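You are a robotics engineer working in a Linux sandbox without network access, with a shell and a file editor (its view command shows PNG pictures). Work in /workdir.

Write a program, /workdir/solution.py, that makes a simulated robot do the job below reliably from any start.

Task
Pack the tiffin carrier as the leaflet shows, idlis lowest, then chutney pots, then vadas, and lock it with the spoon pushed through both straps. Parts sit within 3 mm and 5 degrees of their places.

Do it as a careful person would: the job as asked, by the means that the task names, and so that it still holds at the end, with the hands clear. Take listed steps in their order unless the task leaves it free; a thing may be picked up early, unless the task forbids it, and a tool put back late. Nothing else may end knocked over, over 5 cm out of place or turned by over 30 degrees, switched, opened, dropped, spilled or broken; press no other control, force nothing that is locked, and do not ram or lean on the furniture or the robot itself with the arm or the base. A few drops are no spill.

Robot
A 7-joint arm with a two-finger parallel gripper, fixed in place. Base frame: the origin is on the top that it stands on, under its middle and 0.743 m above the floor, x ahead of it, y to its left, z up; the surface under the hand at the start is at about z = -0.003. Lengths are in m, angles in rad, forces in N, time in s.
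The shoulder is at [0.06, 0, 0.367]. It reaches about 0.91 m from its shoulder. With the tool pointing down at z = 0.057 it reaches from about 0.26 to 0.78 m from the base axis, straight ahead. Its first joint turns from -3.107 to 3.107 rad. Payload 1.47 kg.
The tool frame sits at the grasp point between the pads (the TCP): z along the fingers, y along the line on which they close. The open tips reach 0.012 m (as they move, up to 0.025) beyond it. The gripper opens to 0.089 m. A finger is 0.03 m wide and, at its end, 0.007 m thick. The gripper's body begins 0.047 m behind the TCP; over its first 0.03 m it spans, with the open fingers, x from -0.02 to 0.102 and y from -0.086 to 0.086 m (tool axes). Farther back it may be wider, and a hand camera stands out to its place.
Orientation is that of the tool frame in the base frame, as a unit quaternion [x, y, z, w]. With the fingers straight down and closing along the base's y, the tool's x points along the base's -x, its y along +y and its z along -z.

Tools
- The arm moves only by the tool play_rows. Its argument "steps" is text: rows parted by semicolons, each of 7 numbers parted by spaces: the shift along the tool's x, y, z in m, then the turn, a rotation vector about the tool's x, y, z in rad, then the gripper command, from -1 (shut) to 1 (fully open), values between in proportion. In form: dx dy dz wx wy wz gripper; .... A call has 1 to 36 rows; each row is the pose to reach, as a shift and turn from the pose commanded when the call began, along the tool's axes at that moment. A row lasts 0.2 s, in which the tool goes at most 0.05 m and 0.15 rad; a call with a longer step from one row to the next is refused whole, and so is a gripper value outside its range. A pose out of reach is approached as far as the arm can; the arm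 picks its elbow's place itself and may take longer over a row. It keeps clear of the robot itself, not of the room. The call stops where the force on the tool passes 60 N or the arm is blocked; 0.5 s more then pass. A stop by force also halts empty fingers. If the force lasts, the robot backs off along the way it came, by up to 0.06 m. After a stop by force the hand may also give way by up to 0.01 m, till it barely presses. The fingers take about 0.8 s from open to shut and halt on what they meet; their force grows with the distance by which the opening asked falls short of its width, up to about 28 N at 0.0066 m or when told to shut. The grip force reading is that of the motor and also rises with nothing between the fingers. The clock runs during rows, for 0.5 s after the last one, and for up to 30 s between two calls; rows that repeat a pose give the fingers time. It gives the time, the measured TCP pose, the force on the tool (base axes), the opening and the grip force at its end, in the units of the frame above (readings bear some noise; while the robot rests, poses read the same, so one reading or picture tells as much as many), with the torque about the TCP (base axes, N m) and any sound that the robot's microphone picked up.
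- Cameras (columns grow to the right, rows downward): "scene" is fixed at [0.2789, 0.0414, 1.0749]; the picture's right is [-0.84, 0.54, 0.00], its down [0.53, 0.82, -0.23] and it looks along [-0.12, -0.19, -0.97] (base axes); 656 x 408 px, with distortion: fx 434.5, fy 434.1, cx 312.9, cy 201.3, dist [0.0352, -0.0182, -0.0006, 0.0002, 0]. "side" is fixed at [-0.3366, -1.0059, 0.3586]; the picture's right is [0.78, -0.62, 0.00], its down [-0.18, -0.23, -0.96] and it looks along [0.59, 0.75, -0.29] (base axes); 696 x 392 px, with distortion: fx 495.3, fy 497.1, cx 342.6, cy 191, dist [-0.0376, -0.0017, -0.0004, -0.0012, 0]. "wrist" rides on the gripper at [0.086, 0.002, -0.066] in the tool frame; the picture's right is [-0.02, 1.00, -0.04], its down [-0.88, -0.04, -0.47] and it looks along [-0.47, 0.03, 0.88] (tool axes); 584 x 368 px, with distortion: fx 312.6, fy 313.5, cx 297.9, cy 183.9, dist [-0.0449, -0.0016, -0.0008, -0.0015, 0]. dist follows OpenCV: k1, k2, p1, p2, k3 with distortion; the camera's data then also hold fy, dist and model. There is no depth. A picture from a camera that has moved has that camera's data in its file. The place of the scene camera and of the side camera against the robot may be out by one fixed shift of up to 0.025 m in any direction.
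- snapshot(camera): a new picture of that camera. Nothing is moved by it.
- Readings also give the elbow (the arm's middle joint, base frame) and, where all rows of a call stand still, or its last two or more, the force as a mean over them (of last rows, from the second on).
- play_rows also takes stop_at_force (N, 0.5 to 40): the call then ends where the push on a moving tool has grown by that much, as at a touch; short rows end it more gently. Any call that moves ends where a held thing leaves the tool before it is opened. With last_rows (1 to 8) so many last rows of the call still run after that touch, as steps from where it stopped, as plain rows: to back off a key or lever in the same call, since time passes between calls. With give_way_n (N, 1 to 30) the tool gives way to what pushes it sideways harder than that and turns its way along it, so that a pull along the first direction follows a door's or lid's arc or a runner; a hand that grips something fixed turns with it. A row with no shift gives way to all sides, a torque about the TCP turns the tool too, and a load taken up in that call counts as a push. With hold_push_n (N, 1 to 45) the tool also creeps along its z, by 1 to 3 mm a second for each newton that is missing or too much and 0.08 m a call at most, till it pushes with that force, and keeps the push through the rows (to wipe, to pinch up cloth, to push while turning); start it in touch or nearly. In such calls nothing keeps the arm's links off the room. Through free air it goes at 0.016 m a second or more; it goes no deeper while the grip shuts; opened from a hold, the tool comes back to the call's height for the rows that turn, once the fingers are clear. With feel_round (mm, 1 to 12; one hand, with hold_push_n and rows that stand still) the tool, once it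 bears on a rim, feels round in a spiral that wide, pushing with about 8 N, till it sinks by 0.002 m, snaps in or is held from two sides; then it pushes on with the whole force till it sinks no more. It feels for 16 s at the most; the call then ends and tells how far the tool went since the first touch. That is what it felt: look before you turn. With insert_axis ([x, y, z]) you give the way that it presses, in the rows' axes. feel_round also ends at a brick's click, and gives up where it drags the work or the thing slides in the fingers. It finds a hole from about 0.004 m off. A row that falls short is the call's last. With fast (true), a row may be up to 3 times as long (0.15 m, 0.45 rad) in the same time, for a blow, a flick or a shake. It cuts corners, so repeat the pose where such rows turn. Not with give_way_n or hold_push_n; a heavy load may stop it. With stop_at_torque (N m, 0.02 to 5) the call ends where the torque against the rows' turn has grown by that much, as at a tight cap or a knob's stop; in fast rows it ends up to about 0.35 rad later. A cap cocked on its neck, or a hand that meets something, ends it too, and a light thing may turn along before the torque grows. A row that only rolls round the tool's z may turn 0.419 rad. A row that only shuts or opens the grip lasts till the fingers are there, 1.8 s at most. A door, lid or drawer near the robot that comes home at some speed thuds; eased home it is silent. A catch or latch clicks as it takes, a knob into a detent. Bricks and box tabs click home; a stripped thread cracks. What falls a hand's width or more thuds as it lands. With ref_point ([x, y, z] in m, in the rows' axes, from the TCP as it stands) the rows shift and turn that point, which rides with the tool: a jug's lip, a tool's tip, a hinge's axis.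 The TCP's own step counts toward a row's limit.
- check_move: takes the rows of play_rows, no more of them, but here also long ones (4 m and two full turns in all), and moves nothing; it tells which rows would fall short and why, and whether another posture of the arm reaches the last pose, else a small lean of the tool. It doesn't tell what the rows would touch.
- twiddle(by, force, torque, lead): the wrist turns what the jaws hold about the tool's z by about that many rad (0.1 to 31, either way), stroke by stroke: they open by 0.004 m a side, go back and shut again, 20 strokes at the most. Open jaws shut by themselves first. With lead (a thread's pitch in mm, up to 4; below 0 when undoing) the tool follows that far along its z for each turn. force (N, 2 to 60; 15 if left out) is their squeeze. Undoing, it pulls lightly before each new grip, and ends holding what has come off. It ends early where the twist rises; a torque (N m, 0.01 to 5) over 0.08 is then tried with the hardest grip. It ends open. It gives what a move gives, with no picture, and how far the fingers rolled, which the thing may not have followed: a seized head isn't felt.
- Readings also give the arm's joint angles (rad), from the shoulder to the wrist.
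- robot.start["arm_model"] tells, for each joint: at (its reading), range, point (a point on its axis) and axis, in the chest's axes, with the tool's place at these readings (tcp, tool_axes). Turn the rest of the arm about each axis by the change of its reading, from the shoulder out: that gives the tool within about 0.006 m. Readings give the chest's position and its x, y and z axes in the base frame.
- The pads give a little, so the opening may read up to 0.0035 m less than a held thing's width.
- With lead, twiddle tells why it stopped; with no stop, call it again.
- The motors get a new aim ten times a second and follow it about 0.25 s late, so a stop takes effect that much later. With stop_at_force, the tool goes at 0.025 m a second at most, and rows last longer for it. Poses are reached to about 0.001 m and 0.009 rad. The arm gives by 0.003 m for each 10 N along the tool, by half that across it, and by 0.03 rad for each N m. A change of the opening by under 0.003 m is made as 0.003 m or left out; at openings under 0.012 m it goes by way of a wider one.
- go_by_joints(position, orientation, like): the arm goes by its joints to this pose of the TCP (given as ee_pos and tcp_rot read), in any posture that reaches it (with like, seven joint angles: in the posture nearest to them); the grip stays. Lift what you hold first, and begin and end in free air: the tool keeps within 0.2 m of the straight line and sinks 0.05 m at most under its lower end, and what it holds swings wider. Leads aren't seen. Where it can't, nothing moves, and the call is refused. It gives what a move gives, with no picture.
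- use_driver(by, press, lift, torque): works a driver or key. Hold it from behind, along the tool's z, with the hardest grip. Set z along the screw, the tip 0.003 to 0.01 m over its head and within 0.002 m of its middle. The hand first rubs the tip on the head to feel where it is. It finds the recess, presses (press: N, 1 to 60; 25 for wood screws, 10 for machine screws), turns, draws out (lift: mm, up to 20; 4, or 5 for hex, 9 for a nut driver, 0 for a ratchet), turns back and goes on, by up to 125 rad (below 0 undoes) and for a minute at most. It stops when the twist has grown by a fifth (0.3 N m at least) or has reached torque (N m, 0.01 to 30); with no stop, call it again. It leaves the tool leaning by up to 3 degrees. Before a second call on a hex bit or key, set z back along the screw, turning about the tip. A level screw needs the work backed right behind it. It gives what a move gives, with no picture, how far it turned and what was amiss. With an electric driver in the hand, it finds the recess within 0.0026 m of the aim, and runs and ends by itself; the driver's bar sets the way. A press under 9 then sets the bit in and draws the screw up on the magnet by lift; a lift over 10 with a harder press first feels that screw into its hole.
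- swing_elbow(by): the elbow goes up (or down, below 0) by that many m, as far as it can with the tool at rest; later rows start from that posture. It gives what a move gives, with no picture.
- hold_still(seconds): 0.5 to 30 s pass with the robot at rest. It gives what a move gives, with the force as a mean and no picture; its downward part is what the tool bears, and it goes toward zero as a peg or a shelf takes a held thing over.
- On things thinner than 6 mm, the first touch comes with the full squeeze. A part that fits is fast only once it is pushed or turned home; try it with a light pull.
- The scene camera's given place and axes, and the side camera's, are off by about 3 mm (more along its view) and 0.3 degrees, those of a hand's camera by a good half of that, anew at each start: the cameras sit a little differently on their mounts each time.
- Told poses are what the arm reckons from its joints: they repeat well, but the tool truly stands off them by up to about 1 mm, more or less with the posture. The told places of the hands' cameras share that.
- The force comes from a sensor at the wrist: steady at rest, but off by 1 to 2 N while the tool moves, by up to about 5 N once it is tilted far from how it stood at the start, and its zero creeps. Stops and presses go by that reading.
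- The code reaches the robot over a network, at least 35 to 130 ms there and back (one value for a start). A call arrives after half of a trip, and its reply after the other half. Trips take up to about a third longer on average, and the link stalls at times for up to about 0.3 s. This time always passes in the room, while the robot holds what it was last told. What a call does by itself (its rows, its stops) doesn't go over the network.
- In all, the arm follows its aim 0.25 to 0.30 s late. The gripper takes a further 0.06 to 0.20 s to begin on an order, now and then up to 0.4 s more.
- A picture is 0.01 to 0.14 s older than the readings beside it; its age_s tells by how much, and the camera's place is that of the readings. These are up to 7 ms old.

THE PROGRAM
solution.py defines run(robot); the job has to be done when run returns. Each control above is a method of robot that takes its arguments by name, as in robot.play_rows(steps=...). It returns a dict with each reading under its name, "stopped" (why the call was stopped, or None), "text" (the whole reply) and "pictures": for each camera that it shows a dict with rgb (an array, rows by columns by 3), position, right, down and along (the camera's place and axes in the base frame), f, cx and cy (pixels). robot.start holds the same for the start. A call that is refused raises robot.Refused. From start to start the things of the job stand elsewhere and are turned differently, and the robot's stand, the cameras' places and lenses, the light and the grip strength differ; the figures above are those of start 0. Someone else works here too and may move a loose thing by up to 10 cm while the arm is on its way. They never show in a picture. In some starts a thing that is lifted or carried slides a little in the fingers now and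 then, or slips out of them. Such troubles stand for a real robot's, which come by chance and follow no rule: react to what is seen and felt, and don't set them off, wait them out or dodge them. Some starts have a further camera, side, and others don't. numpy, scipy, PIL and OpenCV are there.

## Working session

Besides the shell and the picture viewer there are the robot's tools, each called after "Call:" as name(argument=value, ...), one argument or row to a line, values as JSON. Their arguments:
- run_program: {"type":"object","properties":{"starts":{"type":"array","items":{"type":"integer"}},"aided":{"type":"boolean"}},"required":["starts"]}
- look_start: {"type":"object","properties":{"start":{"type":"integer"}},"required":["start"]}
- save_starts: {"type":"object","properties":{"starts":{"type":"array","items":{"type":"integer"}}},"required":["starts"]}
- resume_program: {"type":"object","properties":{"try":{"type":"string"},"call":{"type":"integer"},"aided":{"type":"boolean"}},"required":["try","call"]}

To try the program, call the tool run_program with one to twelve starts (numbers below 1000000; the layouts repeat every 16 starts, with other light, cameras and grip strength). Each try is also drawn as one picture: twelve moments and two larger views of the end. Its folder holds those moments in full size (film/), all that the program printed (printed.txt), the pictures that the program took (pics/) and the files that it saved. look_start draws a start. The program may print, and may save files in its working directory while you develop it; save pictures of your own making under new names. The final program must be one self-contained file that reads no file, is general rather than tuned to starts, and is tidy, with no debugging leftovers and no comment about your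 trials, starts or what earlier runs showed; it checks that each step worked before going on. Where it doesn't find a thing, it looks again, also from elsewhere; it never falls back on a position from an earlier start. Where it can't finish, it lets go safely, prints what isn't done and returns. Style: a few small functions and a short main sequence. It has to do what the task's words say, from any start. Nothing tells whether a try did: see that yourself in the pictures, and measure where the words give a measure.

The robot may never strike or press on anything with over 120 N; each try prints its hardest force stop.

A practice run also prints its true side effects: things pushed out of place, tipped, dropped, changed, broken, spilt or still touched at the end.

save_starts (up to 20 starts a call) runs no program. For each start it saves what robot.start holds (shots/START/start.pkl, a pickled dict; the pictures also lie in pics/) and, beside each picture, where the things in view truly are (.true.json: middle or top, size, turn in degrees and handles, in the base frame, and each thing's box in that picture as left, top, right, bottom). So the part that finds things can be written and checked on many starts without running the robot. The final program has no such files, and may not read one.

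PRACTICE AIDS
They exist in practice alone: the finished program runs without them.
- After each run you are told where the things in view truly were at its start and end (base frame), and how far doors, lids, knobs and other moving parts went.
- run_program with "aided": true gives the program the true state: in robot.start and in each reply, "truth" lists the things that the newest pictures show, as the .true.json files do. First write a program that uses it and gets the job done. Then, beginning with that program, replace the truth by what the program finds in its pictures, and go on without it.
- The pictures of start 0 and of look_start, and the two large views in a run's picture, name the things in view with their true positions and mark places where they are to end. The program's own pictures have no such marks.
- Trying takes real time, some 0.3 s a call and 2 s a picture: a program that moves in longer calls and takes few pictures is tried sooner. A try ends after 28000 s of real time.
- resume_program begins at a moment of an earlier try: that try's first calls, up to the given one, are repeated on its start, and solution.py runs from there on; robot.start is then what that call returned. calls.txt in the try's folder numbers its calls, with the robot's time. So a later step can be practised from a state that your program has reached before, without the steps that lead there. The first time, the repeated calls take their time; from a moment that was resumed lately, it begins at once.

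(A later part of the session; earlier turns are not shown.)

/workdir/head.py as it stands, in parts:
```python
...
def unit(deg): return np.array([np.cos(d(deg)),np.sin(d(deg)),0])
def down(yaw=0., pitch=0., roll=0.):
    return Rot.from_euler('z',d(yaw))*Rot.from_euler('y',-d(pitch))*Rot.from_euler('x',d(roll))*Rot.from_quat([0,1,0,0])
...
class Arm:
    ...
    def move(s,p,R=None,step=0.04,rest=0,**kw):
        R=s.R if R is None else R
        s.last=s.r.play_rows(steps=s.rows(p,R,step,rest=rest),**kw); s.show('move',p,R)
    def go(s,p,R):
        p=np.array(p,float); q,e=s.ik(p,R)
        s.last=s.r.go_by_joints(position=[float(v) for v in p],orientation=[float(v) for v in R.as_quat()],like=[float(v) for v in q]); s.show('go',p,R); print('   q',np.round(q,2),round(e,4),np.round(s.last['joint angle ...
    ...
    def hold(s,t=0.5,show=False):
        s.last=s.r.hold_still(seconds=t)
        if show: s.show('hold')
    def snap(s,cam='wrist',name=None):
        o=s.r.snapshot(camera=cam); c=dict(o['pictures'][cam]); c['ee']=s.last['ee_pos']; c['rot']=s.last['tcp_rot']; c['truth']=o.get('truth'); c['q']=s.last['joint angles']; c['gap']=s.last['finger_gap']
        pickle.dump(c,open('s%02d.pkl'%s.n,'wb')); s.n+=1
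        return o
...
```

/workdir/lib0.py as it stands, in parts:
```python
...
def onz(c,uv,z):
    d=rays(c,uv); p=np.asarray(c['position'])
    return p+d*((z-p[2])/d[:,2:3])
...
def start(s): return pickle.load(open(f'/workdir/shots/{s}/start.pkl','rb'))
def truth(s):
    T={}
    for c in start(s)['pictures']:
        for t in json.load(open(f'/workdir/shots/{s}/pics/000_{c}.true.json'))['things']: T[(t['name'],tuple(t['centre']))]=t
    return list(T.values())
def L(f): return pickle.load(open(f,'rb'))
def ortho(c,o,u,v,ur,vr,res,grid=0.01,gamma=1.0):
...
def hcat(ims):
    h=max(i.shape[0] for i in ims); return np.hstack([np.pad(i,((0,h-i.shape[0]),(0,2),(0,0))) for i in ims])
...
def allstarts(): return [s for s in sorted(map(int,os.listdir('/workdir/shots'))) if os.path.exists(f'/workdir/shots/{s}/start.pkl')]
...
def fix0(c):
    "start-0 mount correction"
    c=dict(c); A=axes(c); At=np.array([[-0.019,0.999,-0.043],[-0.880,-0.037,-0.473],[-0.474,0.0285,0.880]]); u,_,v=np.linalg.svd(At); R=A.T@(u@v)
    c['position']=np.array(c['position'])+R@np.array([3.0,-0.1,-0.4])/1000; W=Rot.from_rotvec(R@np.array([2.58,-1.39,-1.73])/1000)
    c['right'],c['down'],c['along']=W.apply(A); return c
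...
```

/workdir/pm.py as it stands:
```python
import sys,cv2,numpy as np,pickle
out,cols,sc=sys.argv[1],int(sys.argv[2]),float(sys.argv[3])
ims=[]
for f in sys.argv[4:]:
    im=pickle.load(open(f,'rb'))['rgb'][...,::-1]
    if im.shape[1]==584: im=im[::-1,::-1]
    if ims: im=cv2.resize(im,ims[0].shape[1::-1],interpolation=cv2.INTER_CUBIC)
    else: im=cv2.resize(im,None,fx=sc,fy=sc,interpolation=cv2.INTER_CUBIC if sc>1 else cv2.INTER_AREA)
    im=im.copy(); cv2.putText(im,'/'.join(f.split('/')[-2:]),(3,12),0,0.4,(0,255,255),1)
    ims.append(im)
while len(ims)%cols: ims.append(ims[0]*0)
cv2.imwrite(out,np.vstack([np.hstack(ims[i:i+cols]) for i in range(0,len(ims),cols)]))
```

```bash
cd /workdir; head -28 runs/006_start0/printed.txt | sed "s/  */ /g" | cut -c1-260; python3 pm.py v/a.png 3 0.9 runs/006_start0/s0[0-5].pkl
```

```text
grip 0.0440 t 1.4 [0.0608, -0.4178, 0.3332] F [0.03, -0.03, -0.01] gap 0.0444 0.1 
go t 6.9 [0.0754, -0.388, 0.3002] err [-0. 0.1 0.2] [-0.3 -0. -0.2] F [0.1, 0.1, 0.1] gap 0.0444 0.2 
 q [-1.53 -0.24 0. 2.37 0. 1.01 -2.65] 0.0 [ 0.04 -0. -0.04 0. -0.01 -0. 0.01]
move t 8.4 [0.0757, -0.3867, 0.1198] err [ 0.3 1.4 -0.2] [ 0.2 -0. 0.2] F [-0.1, -0.3, 0.2] gap 0.0444 0.1 
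move t 10.6 [0.0749, -0.3883, 0.0503] err [-0.5 -0.2 0.3] [0. 0. 0.] F [0.3, -0.2, 0.3] gap 0.0444 0.0 
move t 12.2 [0.0753, -0.3874, 0.0328] err [-0.1 0.7 1.8] [0. 0. 0.] F [0.0, 0.3, 1.3] gap 0.0444 0.4 stopped in row 4: the force on the tool changed by as much as was asked; the commanded pose now lies on the row's line, as far along as the tool got
grip 0.0000 t 13.6 [0.0747, -0.3883, 0.034] F [-0.61, 1.03, 3.04] gap 0.0357 28.0 
move t 15.9 [0.0751, -0.3873, 0.0622] err [ 0.3 1. -1.8] [-0.1 -0.1 -0.1] F [0.2, -0.2, -0.7] gap 0.0357 27.9 
hold t 17.0 [0.0751, -0.3877, 0.0621] F [0.21, -0.15, -0.7] gap 0.0357 27.2 
hold t 27.7 [0.0751, -0.3877, 0.0621] F [0.23, -0.15, -0.71] gap 0.0357 28.4 
move t 29.9 [0.0758, -0.3883, 0.0342] err [ 0.7 -0.6 2.1] [0. 0. 0.] F [0.2, 0.1, 0.8] gap 0.0357 27.4 stopped in row 6: the force on the tool changed by as much as was asked; the commanded pose now lies on the row's line, as far along as the tool got
grip 0.0440 t 30.9 [0.0758, -0.3883, 0.0341] F [0.35, -0.02, 0.35] gap 0.0441 0.1 
move t 32.9 [0.0749, -0.3867, 0.3046] err [-0.9 1.6 0.5] [-0.4 0. -0.1] F [0.4, -0.2, 0.0] gap 0.0441 0.1 
grip 0.0200 t 34.1 [0.0749, -0.3868, 0.3046] F [0.28, -0.07, -0.08] gap 0.02 0.0 
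go t 39.4 [0.2358, 0.1121, 0.3001] err [-0.2 0.1 0.1] [-0. -0. -0.2] F [0.2, 0.1, -0.1] gap 0.02 0.0 
 q [ 0.57 -1. 0. 2.86 0. 1.28 1.35] 0.0 [-0.03 -0. 0.03 -0. 0.03 0. -0.02]
move t 41.1 [0.2502, 0.1262, 0.0995] err [ 0.1 0.1 -0.5] [-0.1 0.1 0. ] F [0.1, 0.0, -0.1] gap 0.02 0.0 
move t 41.9 [0.2504, 0.1261, 0.0693] err [ 0.3 -0. 0.3] [0. 0. 0.] F [0.5, -0.2, 0.0] gap 0.02 0.0 
move t 43.9 [0.2684, 0.1454, 0.0688] err [-0.1 0.9 -0.2] [ 0.1 -0. 0.1] F [0.3, 0.0, -0.2] gap 0.02 0.1 
depth 0.006 0.04652762620207485
 truth [([0.211, -0.036, 0.025], 81.0, 0, [0.001, 0.05]), ([0.359, -0.068, 0.025], 123.0, 0, [0.001, 0.05]), ([0.238, 0.114, 0.025], 77.0, 0, [0.001, 0.05])]
move t 44.7 [0.2501, 0.1256, 0.0604] err [-0. -0.5 0.4] [0. 0. 0.] F [0.1, -0.2, -0.1] gap 0.02 0.1 
move t 45.5 [0.2504, 0.1256, 0.0605] err [ 0.3 -0.5 0.5] [-0. 0. -0.1] F [0.5, 0.2, -0.1] gap 0.02 0.0 
move t 47.5 [0.2682, 0.1446, 0.0596] err [-0.3 0.1 -0.4] [-0.1 0. 0. ] F [-0.1, -0.6, 0.0] gap 0.02 0.0 
depth 0.015 0.04582051942088829
 truth [([0.211, -0.036, 0.025], 81.0, 0, [0.001, 0.05]), ([0.359, -0.068, 0.025], 123.0, 0, [0.001, 0.05]), ([0.241, 0.117, 0.025], 78.0, 0, [0.001, 0.05])]
move t 48.3 [0.2504, 0.1267, 0.0499] err [ 0.3 0.6 -0.1] [ 0.1 -0. -0. ] F [0.1, -0.3, -0.3] gap 0.02 0.0 
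move t 49.1 [0.2495, 0.126, 0.0497] err [-0.6 -0.1 -0.3] [0. 0. 0.] F [0.2, -0.1, 0.0] gap 0.02 0.1 
```

View /workdir/v/a.png

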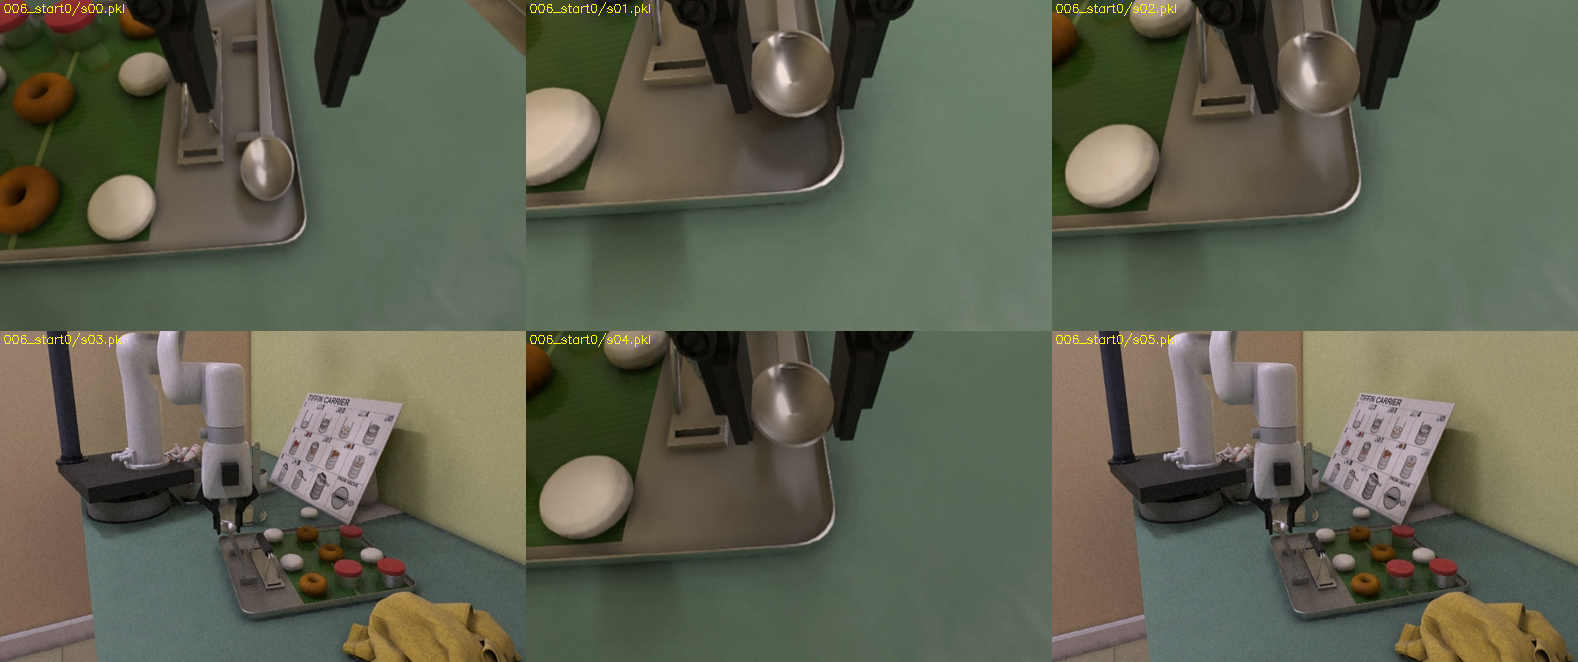

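```bash
cd /workdir
cat head.py > solution.py; cat >> solution.py <<'EOF'
S=np.array([.06,0,0])
def az(p): return np.degrees(np.arctan2(p[1],p[0]-.06))
def run(robot):
    a=Arm(robot); T=robot.start['truth']; a.show=lambda *x,**k:None
    def at(n): return np.array([t['centre'] for t in T if t['name'].split()[-1] in n])*[1,1,0]
    def see(p,R):
        v=(p-S)*[1,1,0]; r=np.linalg.norm(v); p=S+v/r*np.clip(r,.29,.64)+p[2]*Z
        try: a.go(p,R)
        except robot.Refused as e: print('refused',p,e); return
        a.hold(); a.snap(); print(a.n-1,a.last['time_s'])
    A=[-90,-54,-18,18,54,90]
    a.move(a.p*[1,1,0]+.42*Z)
    for z in (A if az(a.p)<0 else A[::-1]): see(S+.37*unit(z)+.45*Z,down(z+90,-30))
    for names,h in ((('tin','lid'),.29),(('frame',),.29),(('pot','vada','idli'),.29),(('handle',),.26)):
        c=at(names).mean(0)
        for y in ((60,180,300) if h>.27 else (90,270)): see(c-.02*unit(az(c)+y)+h*Z,down(az(c)+y,-10))
EOF
sed -i "s/; print('   q'.*$//" solution.py
```

```text
(no output)
```

Call:
run_program(
  starts=[1,3,7,9,13,37],
  aided=true,
)

```text
start 1: the program ran to its end; ended at 78 s after 52 calls; force stops 0; side effects: none; picture: runs/007_start1/film.png
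truly, at the start (base frame, m): tiffin frame middle [0.334, -0.259, 0.076], turned -5.0 degrees; tiffin tin middle [0.37, -0.448, 0.019], turned -136.0 degrees; tiffin tin middle [0.203, -0.617, 0.019], turned -42.0 degrees; tiffin tin middle [0.339, -0.594, 0.019], turned -38.0 degrees; tiffin lid middle [0.2, -0.474, 0.011], turned 67.0 degrees; idli middle [0.29, 0.081, 0.006], turned -177.0 degrees; idli middle [0.275, -0.051, 0.006], turned 174.0 degrees; idli middle [0.423, -0.034, 0.006], turned -45.0 degrees; idli middle [0.414, -0.11, 0.006], turned 72.0 degrees; chutney pot middle [0.328, -0.095, 0.011], turned 73.0 degrees; chutney pot middle [0.359, -0.019, 0.011], turned -125.0 degrees; chutney pot middle [0.4, 0.02, 0.011], turned -38.0 degrees; vada middle [0.358, 0.085, 0.006], turned 170.0 degrees; vada middle [0.291, 0.02, 0.006], turned 2.0 degrees; vada middle [0.434, 0.086, 0.006], turned 26.0 degrees; tiffin handle middle [0.053, -0.477, 0.016], turned 75.0 degrees
truly, at the end (base frame, m): tiffin frame middle [0.334, -0.259, 0.076], turned -5.0 degrees; tiffin tin middle [0.37, -0.448, 0.019], turned -136.0 degrees; tiffin tin middle [0.203, -0.617, 0.019], turned -42.0 degrees; tiffin tin middle [0.339, -0.594, 0.019], turned -38.0 degrees; tiffin lid middle [0.2, -0.474, 0.011], turned 67.0 degrees; idli middle [0.29, 0.081, 0.006], turned -177.0 degrees; idli middle [0.275, -0.051, 0.006], turned 174.0 degrees; idli middle [0.423, -0.034, 0.006], turned -45.0 degrees; idli middle [0.414, -0.11, 0.006], turned 72.0 degrees; chutney pot middle [0.328, -0.095, 0.011], turned 73.0 degrees; chutney pot middle [0.359, -0.019, 0.011], turned -125.0 degrees; chutney pot middle [0.4, 0.02, 0.011], turned -38.0 degrees; vada middle [0.358, 0.085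, 0.006], turned 170.0 degrees; vada middle [0.291, 0.02, 0.006], turned 2.0 degrees; vada middle [0.434, 0.086, 0.006], turned 26.0 degrees; tiffin handle middle [0.053, -0.477, 0.016], turned 75.0 degrees
0 3.5
1 6.4
2 9.1
3 12.7
4 15.4
5 18.1
6 23.5
7 28.1
8 33.4
9 40.3
10 44.8
11 49.3
12 56.2
13 60.8
14 65.2
15 71.7
16 77.6

start 3: the program ran to its end; ended at 80 s after 52 calls; force stops 0; side effects: none; picture: runs/007_start3/film.png
truly, at the start (base frame, m): tiffin frame middle [0.252, 0.01, 0.089], turned -177.0 degrees; tiffin tin middle [0.202, 0.277, 0.023], turned -176.0 degrees; tiffin tin middle [0.343, 0.218, 0.023], turned -96.0 degrees; tiffin tin middle [0.399, 0.353, 0.023], turned 114.0 degrees; tiffin lid middle [0.259, 0.411, 0.014], turned 38.0 degrees; idli middle [0.413, -0.008, 0.005], turned 9.0 degrees; idli middle [0.234, -0.149, 0.01], turned 138.0 degrees; idli middle [0.363, -0.292, 0.01], turned 51.0 degrees; idli middle [0.215, -0.262, 0.01], turned -126.0 degrees; chutney pot middle [0.313, -0.175, 0.015], turned 50.0 degrees; chutney pot middle [0.359, -0.356, 0.015], turned 65.0 degrees; chutney pot middle [0.208, -0.326, 0.015], turned 43.0 degrees; vada middle [0.373, -0.197, 0.01], turned 177.0 degrees; vada middle [0.284, -0.266, 0.01], turned 169.0 degrees; vada middle [0.275, -0.329, 0.01], turned 3.0 degrees; tiffin handle middle [0.0, -0.292, 0.021], turned -104.0 degrees
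truly, at the end (base frame, m): tiffin frame middle [0.252, 0.01, 0.089], turned -177.0 degrees; tiffin tin middle [0.202, 0.277, 0.023], turned -176.0 degrees; tiffin tin middle [0.343, 0.218, 0.023], turned -96.0 degrees; tiffin tin middle [0.399, 0.353, 0.023], turned 114.0 degrees; tiffin lid middle [0.259, 0.411, 0.014], turned 38.0 degrees; idli middle [0.413, -0.008, 0.005], turned 9.0 degrees; idli middle [0.234, -0.149, 0.01], turned 138.0 degrees; idli middle [0.363, -0.292, 0.01], turned 51.0 degrees; idli middle [0.215, -0.262, 0.01], turned -126.0 degrees; chutney pot middle [0.313, -0.175, 0.015], turned 50.0 degrees; chutney pot middle [0.359, -0.356, 0.015], turned 65.0 degrees; chutney pot middle [0.208, -0.326, 0.015], turned 43.0 degrees; vada middle [0.373, -0.197, 0.01], turned 177.0 degrees; vada middle [0.284, -0.266, 0.01], turned 169.0 degrees; vada middle [0.275, -0.329, 0.01], turned 3.0 degrees; tiffin handle middle [0.0, -0.292, 0.021], turned -104.0 degrees
0 7.8
1 10.3
2 13.8
3 16.4
4 19.9
5 22.6
6 27.7
7 32.1
8 36.5
9 43.3
10 47.6
11 52.0
12 58.8
13 63.4
14 67.7
15 74.1
16 80.0

start 7: the program ran to its end; ended at 75 s after 52 calls; force stops 0; side effects: none; picture: runs/007_start7/film.png
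truly, at the start (base frame, m): tiffin frame middle [0.495, -0.213, 0.08], turned -164.0 degrees; tiffin tin middle [0.825, -0.075, 0.022], turned -11.0 degrees; tiffin tin middle [0.693, -0.097, 0.022], turned -73.0 degrees; tiffin tin middle [0.847, -0.224, 0.022], turned -32.0 degrees; tiffin lid middle [0.695, -0.23, 0.013], turned -137.0 degrees; idli middle [0.415, -0.355, 0.005], turned 1.0 degrees; idli middle [0.218, -0.244, 0.009], turned -106.0 degrees; idli middle [0.189, -0.375, 0.009], turned -142.0 degrees; idli middle [0.302, -0.22, 0.009], turned 1.0 degrees; chutney pot middle [0.27, -0.357, 0.014], turned -86.0 degrees; chutney pot middle [0.278, -0.287, 0.014], turned -123.0 degrees; chutney pot middle [0.2, -0.296, 0.014], turned 93.0 degrees; vada middle [0.114, -0.372, 0.009], turned -114.0 degrees; vada middle [0.129, -0.231, 0.009], turned -100.0 degrees; vada middle [0.134, -0.291, 0.009], turned 11.0 degrees; tiffin handle middle [0.205, -0.177, 0.023], turned 3.0 degrees
truly, at the end (base frame, m): tiffin frame middle [0.495, -0.213, 0.08], turned -164.0 degrees; tiffin tin middle [0.825, -0.075, 0.022], turned -11.0 degrees; tiffin tin middle [0.693, -0.097, 0.022], turned -73.0 degrees; tiffin tin middle [0.847, -0.224, 0.022], turned -32.0 degrees; tiffin lid middle [0.695, -0.23, 0.013], turned -137.0 degrees; idli middle [0.415, -0.355, 0.005], turned 1.0 degrees; idli middle [0.218, -0.244, 0.009], turned -106.0 degrees; idli middle [0.189, -0.375, 0.009], turned -142.0 degrees; idli middle [0.302, -0.22, 0.009], turned 1.0 degrees; chutney pot middle [0.27, -0.357, 0.014], turned -86.0 degrees; chutney pot middle [0.278, -0.287, 0.014], turned -123.0 degrees; chutney pot middle [0.2, -0.296, 0.014], turned 93.0 degrees; vada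 middle [0.114, -0.372, 0.009], turned -114.0 degrees; vada middle [0.129, -0.231, 0.009], turned -100.0 degrees; vada middle [0.134, -0.291, 0.009], turned 11.0 degrees; tiffin handle middle [0.205, -0.177, 0.023], turned 3.0 degrees
0 3.8
1 7.1
2 9.8
3 12.4
4 15.8
5 18.4
6 23.3
7 27.6
8 31.8
9 38.5
10 42.9
11 48.0
12 54.8
13 59.1
14 63.5
15 69.7
16 75.4

start 9: the program ran to its end; ended at 78 s after 52 calls; force stops 1, the hardest at 72 N; side effects: none; picture: runs/007_start9/film.png
truly, at the start (base frame, m): tiffin frame middle [0.343, -0.365, 0.081], turned 130.0 degrees; tiffin tin middle [0.253, -0.614, 0.025], turned -70.0 degrees; tiffin tin middle [0.422, -0.743, 0.025], turned 160.0 degrees; tiffin tin middle [0.418, -0.602, 0.025], turned 132.0 degrees; tiffin lid middle [0.292, -0.758, 0.017], turned 60.0 degrees; idli middle [0.313, -0.068, 0.013], turned -102.0 degrees; idli middle [0.358, 0.014, 0.013], turned 68.0 degrees; idli middle [0.43, -0.114, 0.013], turned -106.0 degrees; idli middle [0.432, -0.179, 0.013], turned 152.0 degrees; chutney pot middle [0.444, -0.061, 0.017], turned -46.0 degrees; chutney pot middle [0.456, 0.009, 0.017], turned 38.0 degrees; chutney pot middle [0.29, -0.169, 0.017], turned -154.0 degrees; vada middle [0.346, -0.162, 0.013], turned 69.0 degrees; vada middle [0.368, -0.073, 0.013], turned -106.0 degrees; vada middle [0.294, 0.006, 0.013], turned -153.0 degrees; tiffin handle middle [0.13, -0.638, 0.022], turned 91.0 degrees
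truly, at the end (base frame, m): tiffin frame middle [0.343, -0.365, 0.081], turned 130.0 degrees; tiffin tin middle [0.253, -0.614, 0.025], turned -70.0 degrees; tiffin tin middle [0.422, -0.743, 0.025], turned 160.0 degrees; tiffin tin middle [0.418, -0.602, 0.025], turned 132.0 degrees; tiffin lid middle [0.292, -0.758, 0.017], turned 60.0 degrees; idli middle [0.313, -0.068, 0.013], turned -102.0 degrees; idli middle [0.358, 0.014, 0.013], turned 68.0 degrees; idli middle [0.43, -0.114, 0.013], turned -106.0 degrees; idli middle [0.432, -0.179, 0.013], turned 152.0 degrees; chutney pot middle [0.444, -0.061, 0.017], turned -46.0 degrees; chutney pot middle [0.456, 0.009, 0.017], turned 38.0 degrees; chutney pot middle [0.29, -0.169, 0.017], turned -154.0 degrees; vada middle [0.346, -0.162, 0.013], turned 69.0 degrees; vada middle [0.368, -0.073, 0.013], turned -106.0 degrees; vada middle [0.294, 0.006, 0.013], turned -153.0 degrees; tiffin handle middle [0.13, -0.638, 0.022], turned 91.0 degrees
0 4.0
1 7.5
2 10.2
3 13.7
4 16.5
5 19.0
6 24.1
7 29.3
8 33.8
9 40.6
10 45.1
11 49.5
12 56.5
13 60.9
14 65.4
15 71.7
16 77.5

start 13: the program ran to its end; ended at 80 s after 50 calls; force stops 0; side effects: none; picture: runs/007_start13/film.png
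truly, at the start (base frame, m): tiffin frame middle [0.408, -0.023, 0.077], turned 95.0 degrees; tiffin tin middle [0.214, -0.097, 0.018], turned -103.0 degrees; tiffin tin middle [0.328, -0.202, 0.018], turned -151.0 degrees; tiffin tin middle [0.228, -0.293, 0.018], turned 148.0 degrees; tiffin lid middle [0.123, -0.206, 0.009], turned 87.0 degrees; idli middle [0.72, 0.09, 0.005], turned -12.0 degrees; idli middle [0.632, 0.035, 0.005], turned -160.0 degrees; idli middle [0.673, 0.214, 0.005], turned -74.0 degrees; idli middle [0.721, 0.241, 0.005], turned -110.0 degrees; chutney pot middle [0.608, 0.181, 0.01], turned -178.0 degrees; chutney pot middle [0.566, 0.138, 0.01], turned -69.0 degrees; chutney pot middle [0.797, 0.128, 0.01], turned 50.0 degrees; vada middle [0.507, -0.166, 0.001], turned -171.0 degrees; vada middle [0.663, 0.136, 0.005], turned -48.0 degrees; vada middle [0.734, 0.165, 0.005], turned 179.0 degrees; tiffin handle middle [0.735, 0.037, 0.019], turned -151.0 degrees
truly, at the end (base frame, m): tiffin frame middle [0.408, -0.023, 0.077], turned 95.0 degrees; tiffin tin middle [0.214, -0.097, 0.018], turned -103.0 degrees; tiffin tin middle [0.328, -0.202, 0.018], turned -151.0 degrees; tiffin tin middle [0.228, -0.293, 0.018], turned 148.0 degrees; tiffin lid middle [0.123, -0.206, 0.009], turned 87.0 degrees; idli middle [0.72, 0.09, 0.005], turned -12.0 degrees; idli middle [0.632, 0.035, 0.005], turned -160.0 degrees; idli middle [0.673, 0.214, 0.005], turned -74.0 degrees; idli middle [0.721, 0.241, 0.005], turned -110.0 degrees; chutney pot middle [0.608, 0.181, 0.01], turned -178.0 degrees; chutney pot middle [0.566, 0.138, 0.01], turned -69.0 degrees; chutney pot middle [0.797, 0.128, 0.01], turned 50.0 degrees; vada middle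 [0.507, -0.166, 0.001], turned -171.0 degrees; vada middle [0.663, 0.136, 0.005], turned -48.0 degrees; vada middle [0.734, 0.165, 0.005], turned 179.0 degrees; tiffin handle middle [0.735, 0.037, 0.019], turned -151.0 degrees
0 7.9
1 11.3
2 14.2
3 17.8
4 20.8
5 24.4
6 27.9
refused [ 0.24365427 -0.22443509  0.29      ] it found no way there; nothing moved
7 35.0
8 42.1
9 46.7
10 51.3
11 58.3
12 62.9
13 67.5
14 73.8
15 79.7

start 37: the program ran to its end; ended at 75 s after 52 calls; force stops 0; side effects: none; picture: runs/007_start37/film.png
truly, at the start (base frame, m): tiffin frame middle [0.247, 0.013, 0.09], turned -174.0 degrees; tiffin tin middle [0.159, 0.361, 0.025], turned 156.0 degrees; tiffin tin middle [0.184, 0.216, 0.025], turned -79.0 degrees; tiffin tin middle [0.316, 0.374, 0.025], turned 59.0 degrees; tiffin lid middle [0.328, 0.223, 0.015], turned 124.0 degrees; idli middle [0.391, 0.019, 0.007], turned 109.0 degrees; idli middle [0.416, -0.323, 0.012], turned -36.0 degrees; idli middle [0.302, -0.17, 0.012], turned -135.0 degrees; idli middle [0.243, -0.176, 0.012], turned -143.0 degrees; chutney pot middle [0.373, -0.161, 0.017], turned 26.0 degrees; chutney pot middle [0.341, -0.228, 0.017], turned 77.0 degrees; chutney pot middle [0.339, -0.313, 0.017], turned 34.0 degrees; vada middle [0.275, -0.326, 0.012], turned -20.0 degrees; vada middle [0.412, -0.251, 0.012], turned 140.0 degrees; vada middle [0.257, -0.244, 0.012], turned -111.0 degrees; tiffin handle middle [0.2, -0.269, 0.027], turned 105.0 degrees
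truly, at the end (base frame, m): tiffin frame middle [0.247, 0.013, 0.09], turned -174.0 degrees; tiffin tin middle [0.159, 0.361, 0.025], turned 156.0 degrees; tiffin tin middle [0.184, 0.216, 0.025], turned -79.0 degrees; tiffin tin middle [0.316, 0.374, 0.025], turned 59.0 degrees; tiffin lid middle [0.328, 0.223, 0.015], turned 124.0 degrees; idli middle [0.391, 0.019, 0.007], turned 109.0 degrees; idli middle [0.416, -0.323, 0.012], turned -36.0 degrees; idli middle [0.302, -0.17, 0.012], turned -135.0 degrees; idli middle [0.243, -0.176, 0.012], turned -143.0 degrees; chutney pot middle [0.373, -0.161, 0.017], turned 26.0 degrees; chutney pot middle [0.341, -0.228, 0.017], turned 77.0 degrees; chutney pot middle [0.339, -0.313, 0.017], turned 34.0 degrees; vada middle [0.275, -0.326, 0.012], turned -20.0 degrees; vada middle [0.412, -0.251, 0.012], turned 140.0 degrees; vada middle [0.257, -0.244, 0.012], turned -111.0 degrees; tiffin handle middle [0.2, -0.269, 0.027], turned 105.0 degrees
0 4.1
1 7.5
2 10.3
3 13.8
4 16.4
5 19.1
6 22.8
7 27.2
8 31.6
9 38.4
10 42.8
11 47.2
12 54.0
13 58.4
14 62.8
15 69.2
16 75.0
```

```bash
cd /workdir; python3 -c "
from lib0 import *
for f in sorted(glob.glob('runs/007_start9/s??.pkl')):
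    c=L(f); print(f[-7:],c['ee'],c['q'])
"; grep -v -e hold -e snap runs/007_start9/calls.txt | tr '\n' ';'; python3 pm.py v/a.png 4 0.7 runs/007_start9/s0[0-9].pkl runs/007_start9/s1[1-6].pkl
```

```text
s00.pkl [0.0598, -0.37, 0.45] [-1.232, -0.297, -0.014, 2.046, -0.496, 1.574, 1.937]
s01.pkl [0.2767, -0.3001, 0.4499] [-0.623, -0.297, -0.003, 2.047, -0.49, 1.571, 1.932]
s02.pkl [0.4108, -0.1149, 0.4495] [-0.01, -0.304, 0.014, 2.056, -0.492, 1.564, 1.937]
s03.pkl [0.4126, 0.1136, 0.4506] [0.649, -0.295, -0.014, 2.046, -0.497, 1.574, 1.937]
s04.pkl [0.2779, 0.2984, 0.4501] [1.288, -0.298, -0.019, 2.049, -0.501, 1.576, 1.943]
s05.pkl [0.1301, 0.3533, 0.4523] [1.662, -0.349, 0.031, 2.087, -0.476, 1.553, 1.958]
s06.pkl [0.2948, -0.5963, 0.2899] [-1.112, 0.737, -0.052, 1.082, -0.115, 1.415, 2.135]
s07.pkl [0.3087, -0.5893, 0.2896] [-1.183, 0.475, 0.016, 1.56, -0.01, 0.93, 0.007]
s08.pkl [0.3223, -0.5841, 0.2897] [-1.211, 0.735, 0.016, 1.086, 0.141, 1.415, -2.15]
s09.pkl [0.3231, -0.3681, 0.2897] [-0.817, 0.052, -0.065, 2.079, -0.162, 1.11, 2.203]
s10.pkl [0.3558, -0.3808, 0.2901] [-0.806, -0.033, -0.105, 2.241, -0.003, 0.757, 0.003]
s11.pkl [0.3505, -0.3467, 0.2897] [-0.799, 0.049, -0.145, 2.082, 0.178, 1.107, -2.217]
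s12.pkl [0.3587, -0.0941, 0.2902] [-0.229, -0.422, 0.021, 2.548, -0.154, 1.115, 2.204]
s13.pkl [0.3922, -0.0851, 0.2901] [-0.239, -0.525, -0.012, 2.688, -0.007, 0.808, 0.002]
s14.pkl [0.3676, -0.0603, 0.2898] [-0.258, -0.422, -0.033, 2.548, 0.152, 1.114, -2.208]
s15.pkl [0.11, -0.6383, 0.2602] [-1.435, 0.649, 0.0, 1.326, -0.188, 1.176, 1.67]
s16.pkl [0.1493, -0.634, 0.2598] [-1.482, 0.649, -0.01, 1.33, 0.195, 1.173, -1.677]
1 1.4 s play_rows;2 2.8 s go_by_joints;5 6.4 s go_by_joints;8 9.1 s go_by_joints;11 12.6 s go_by_joints;14 15.4 s go_by_joints;17 18.0 s go_by_joints;20 23.1 s go_by_joints;23 28.2 s go_by_joints;26 32.7 s go_by_joints;29 39.5 s go_by_joints;32 44.0 s go_by_joints;35 48.5 s go_by_joints;38 55.4 s go_by_joints;41 59.8 s go_by_joints;44 64.3 s go_by_joints;47 70.6 s go_by_joints;50 76.4 s go_by_joints;
```

View /workdir/v/a.png

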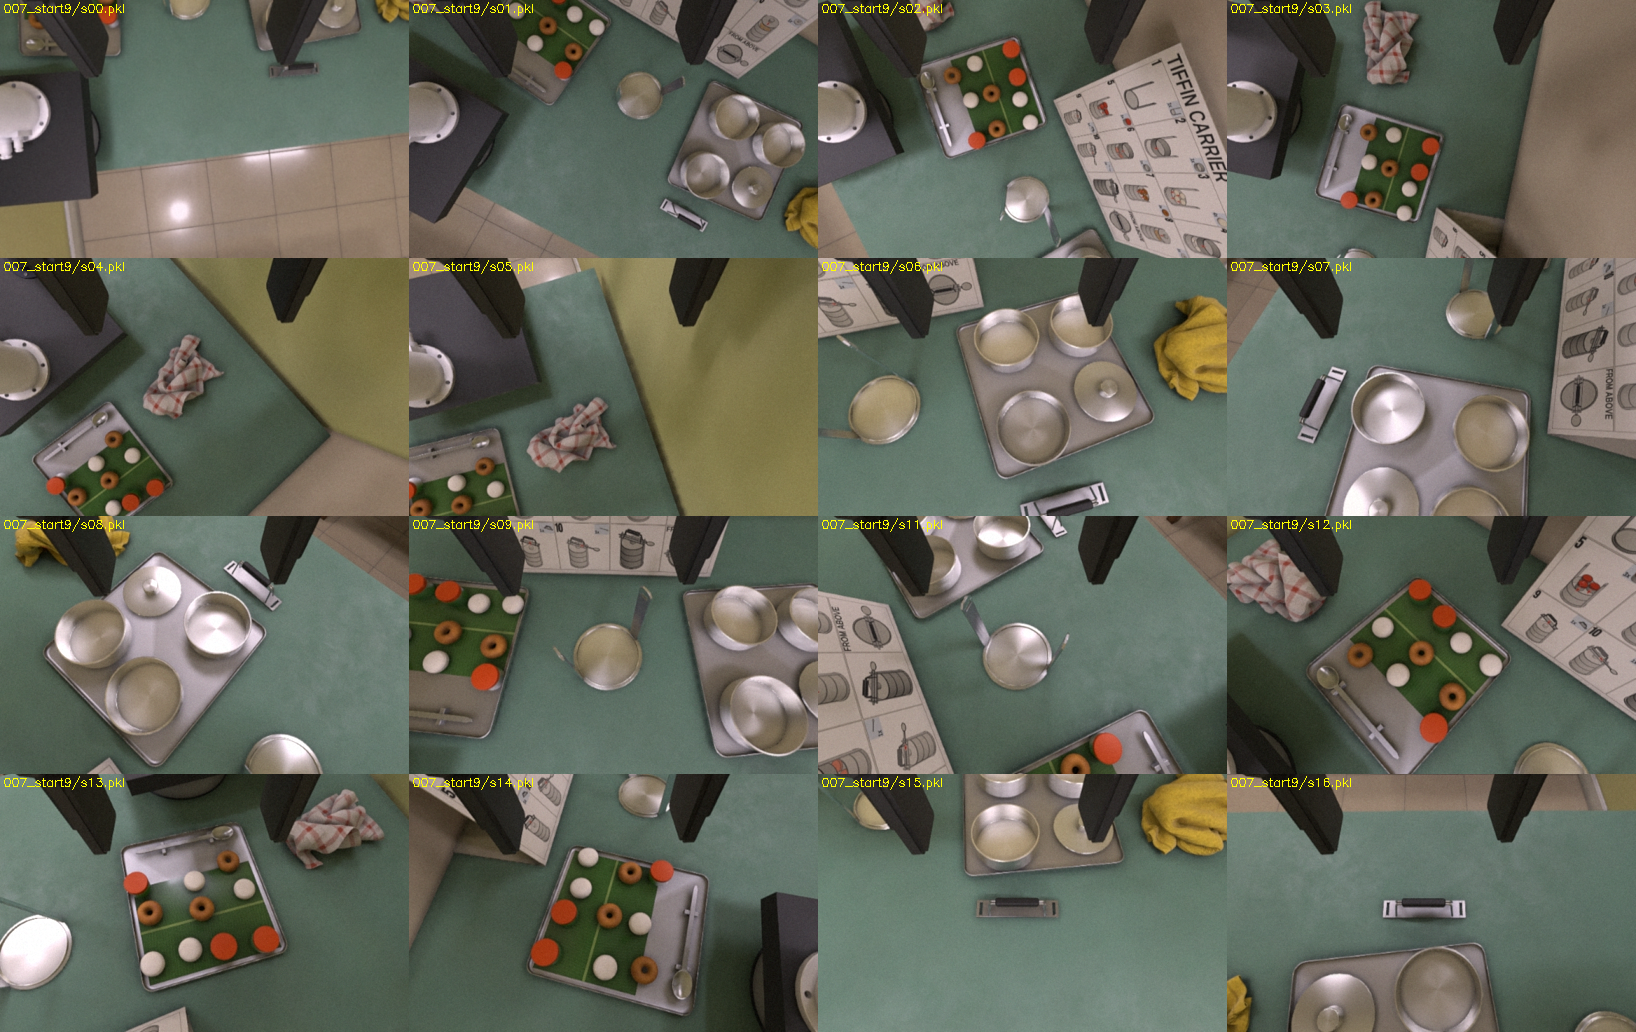

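```bash
cd /workdir
python3 -c "
from lib0 import *
for s in allstarts():
    d=start(s); c=d['pictures']['scene']; T=truth(s); f=[t for t in T if t['name']=='tiffin frame'][0]['centre']; m=np.mean([t['centre'] for t in T],0)
    print(s,np.round(onz(c,[c['cx'],c['cy']],0)[0][:2]-f[:2],2),end='; ')
c=L('runs/007_start9/s03.pkl'); c2=L('runs/007_start9/s04.pkl');c3=L('runs/007_start9/s02.pkl')
cv2.imwrite('v/a.png',hcat([ortho(k,[0,0,.1],[1,0,0],[0,-1,0],(0,.2),(-.16,.16),.0008,.02,.6) for k in (c3,c,c2)]+[ortho(fix0(L('runs/004_start0/s04.pkl')),[0,-.115,0],[1,0,0],[0,0,-1],(-.25,.2),(-.3,.02),.0008,.02,.6)]))
"
```

```text
0 [-0.07  0.07]; 1 [-0.06 -0.02]; 2 [-0.01 -0.01]; 3 [-0.02  0.02]; 4 [-0.09 -0.01]; 6 [-0.01 -0.05]; 7 [-0.03 -0.02]; 8 [-0.01  0.07]; 9 [ 0.04 -0.02]; 10 [-0.05  0.03]; 11 [-0.06  0.06]; 12 [0.05 0.06]; 13 [0.02 0.01]; 14 [ 0.02 -0.02]; 15 [-0.02  0.02]; 16 [-0.04  0.01]; 17 [-0.08 -0.04]; 18 [-0.01 -0.01]; 19 [0.05 0.08]; 20 [-0.02 -0.03]; 22 [-0.04 -0.  ]; 23 [0.03 0.02]; 24 [-0.03 -0.03]; 25 [-0.04 -0.01]; 26 [-0.04  0.07]; 27 [-0.08  0.02]; 28 [-0.04 -0.  ]; 29 [ 0.02 -0.01]; 30 [ 0.01 -0.01]; 31 [0.01 0.02]; 32 [-0.01 -0.01]; 37 [-0.01  0.02]; 53 [-0.07 -0.02]; 69 [-0.06 -0.03]; 
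```

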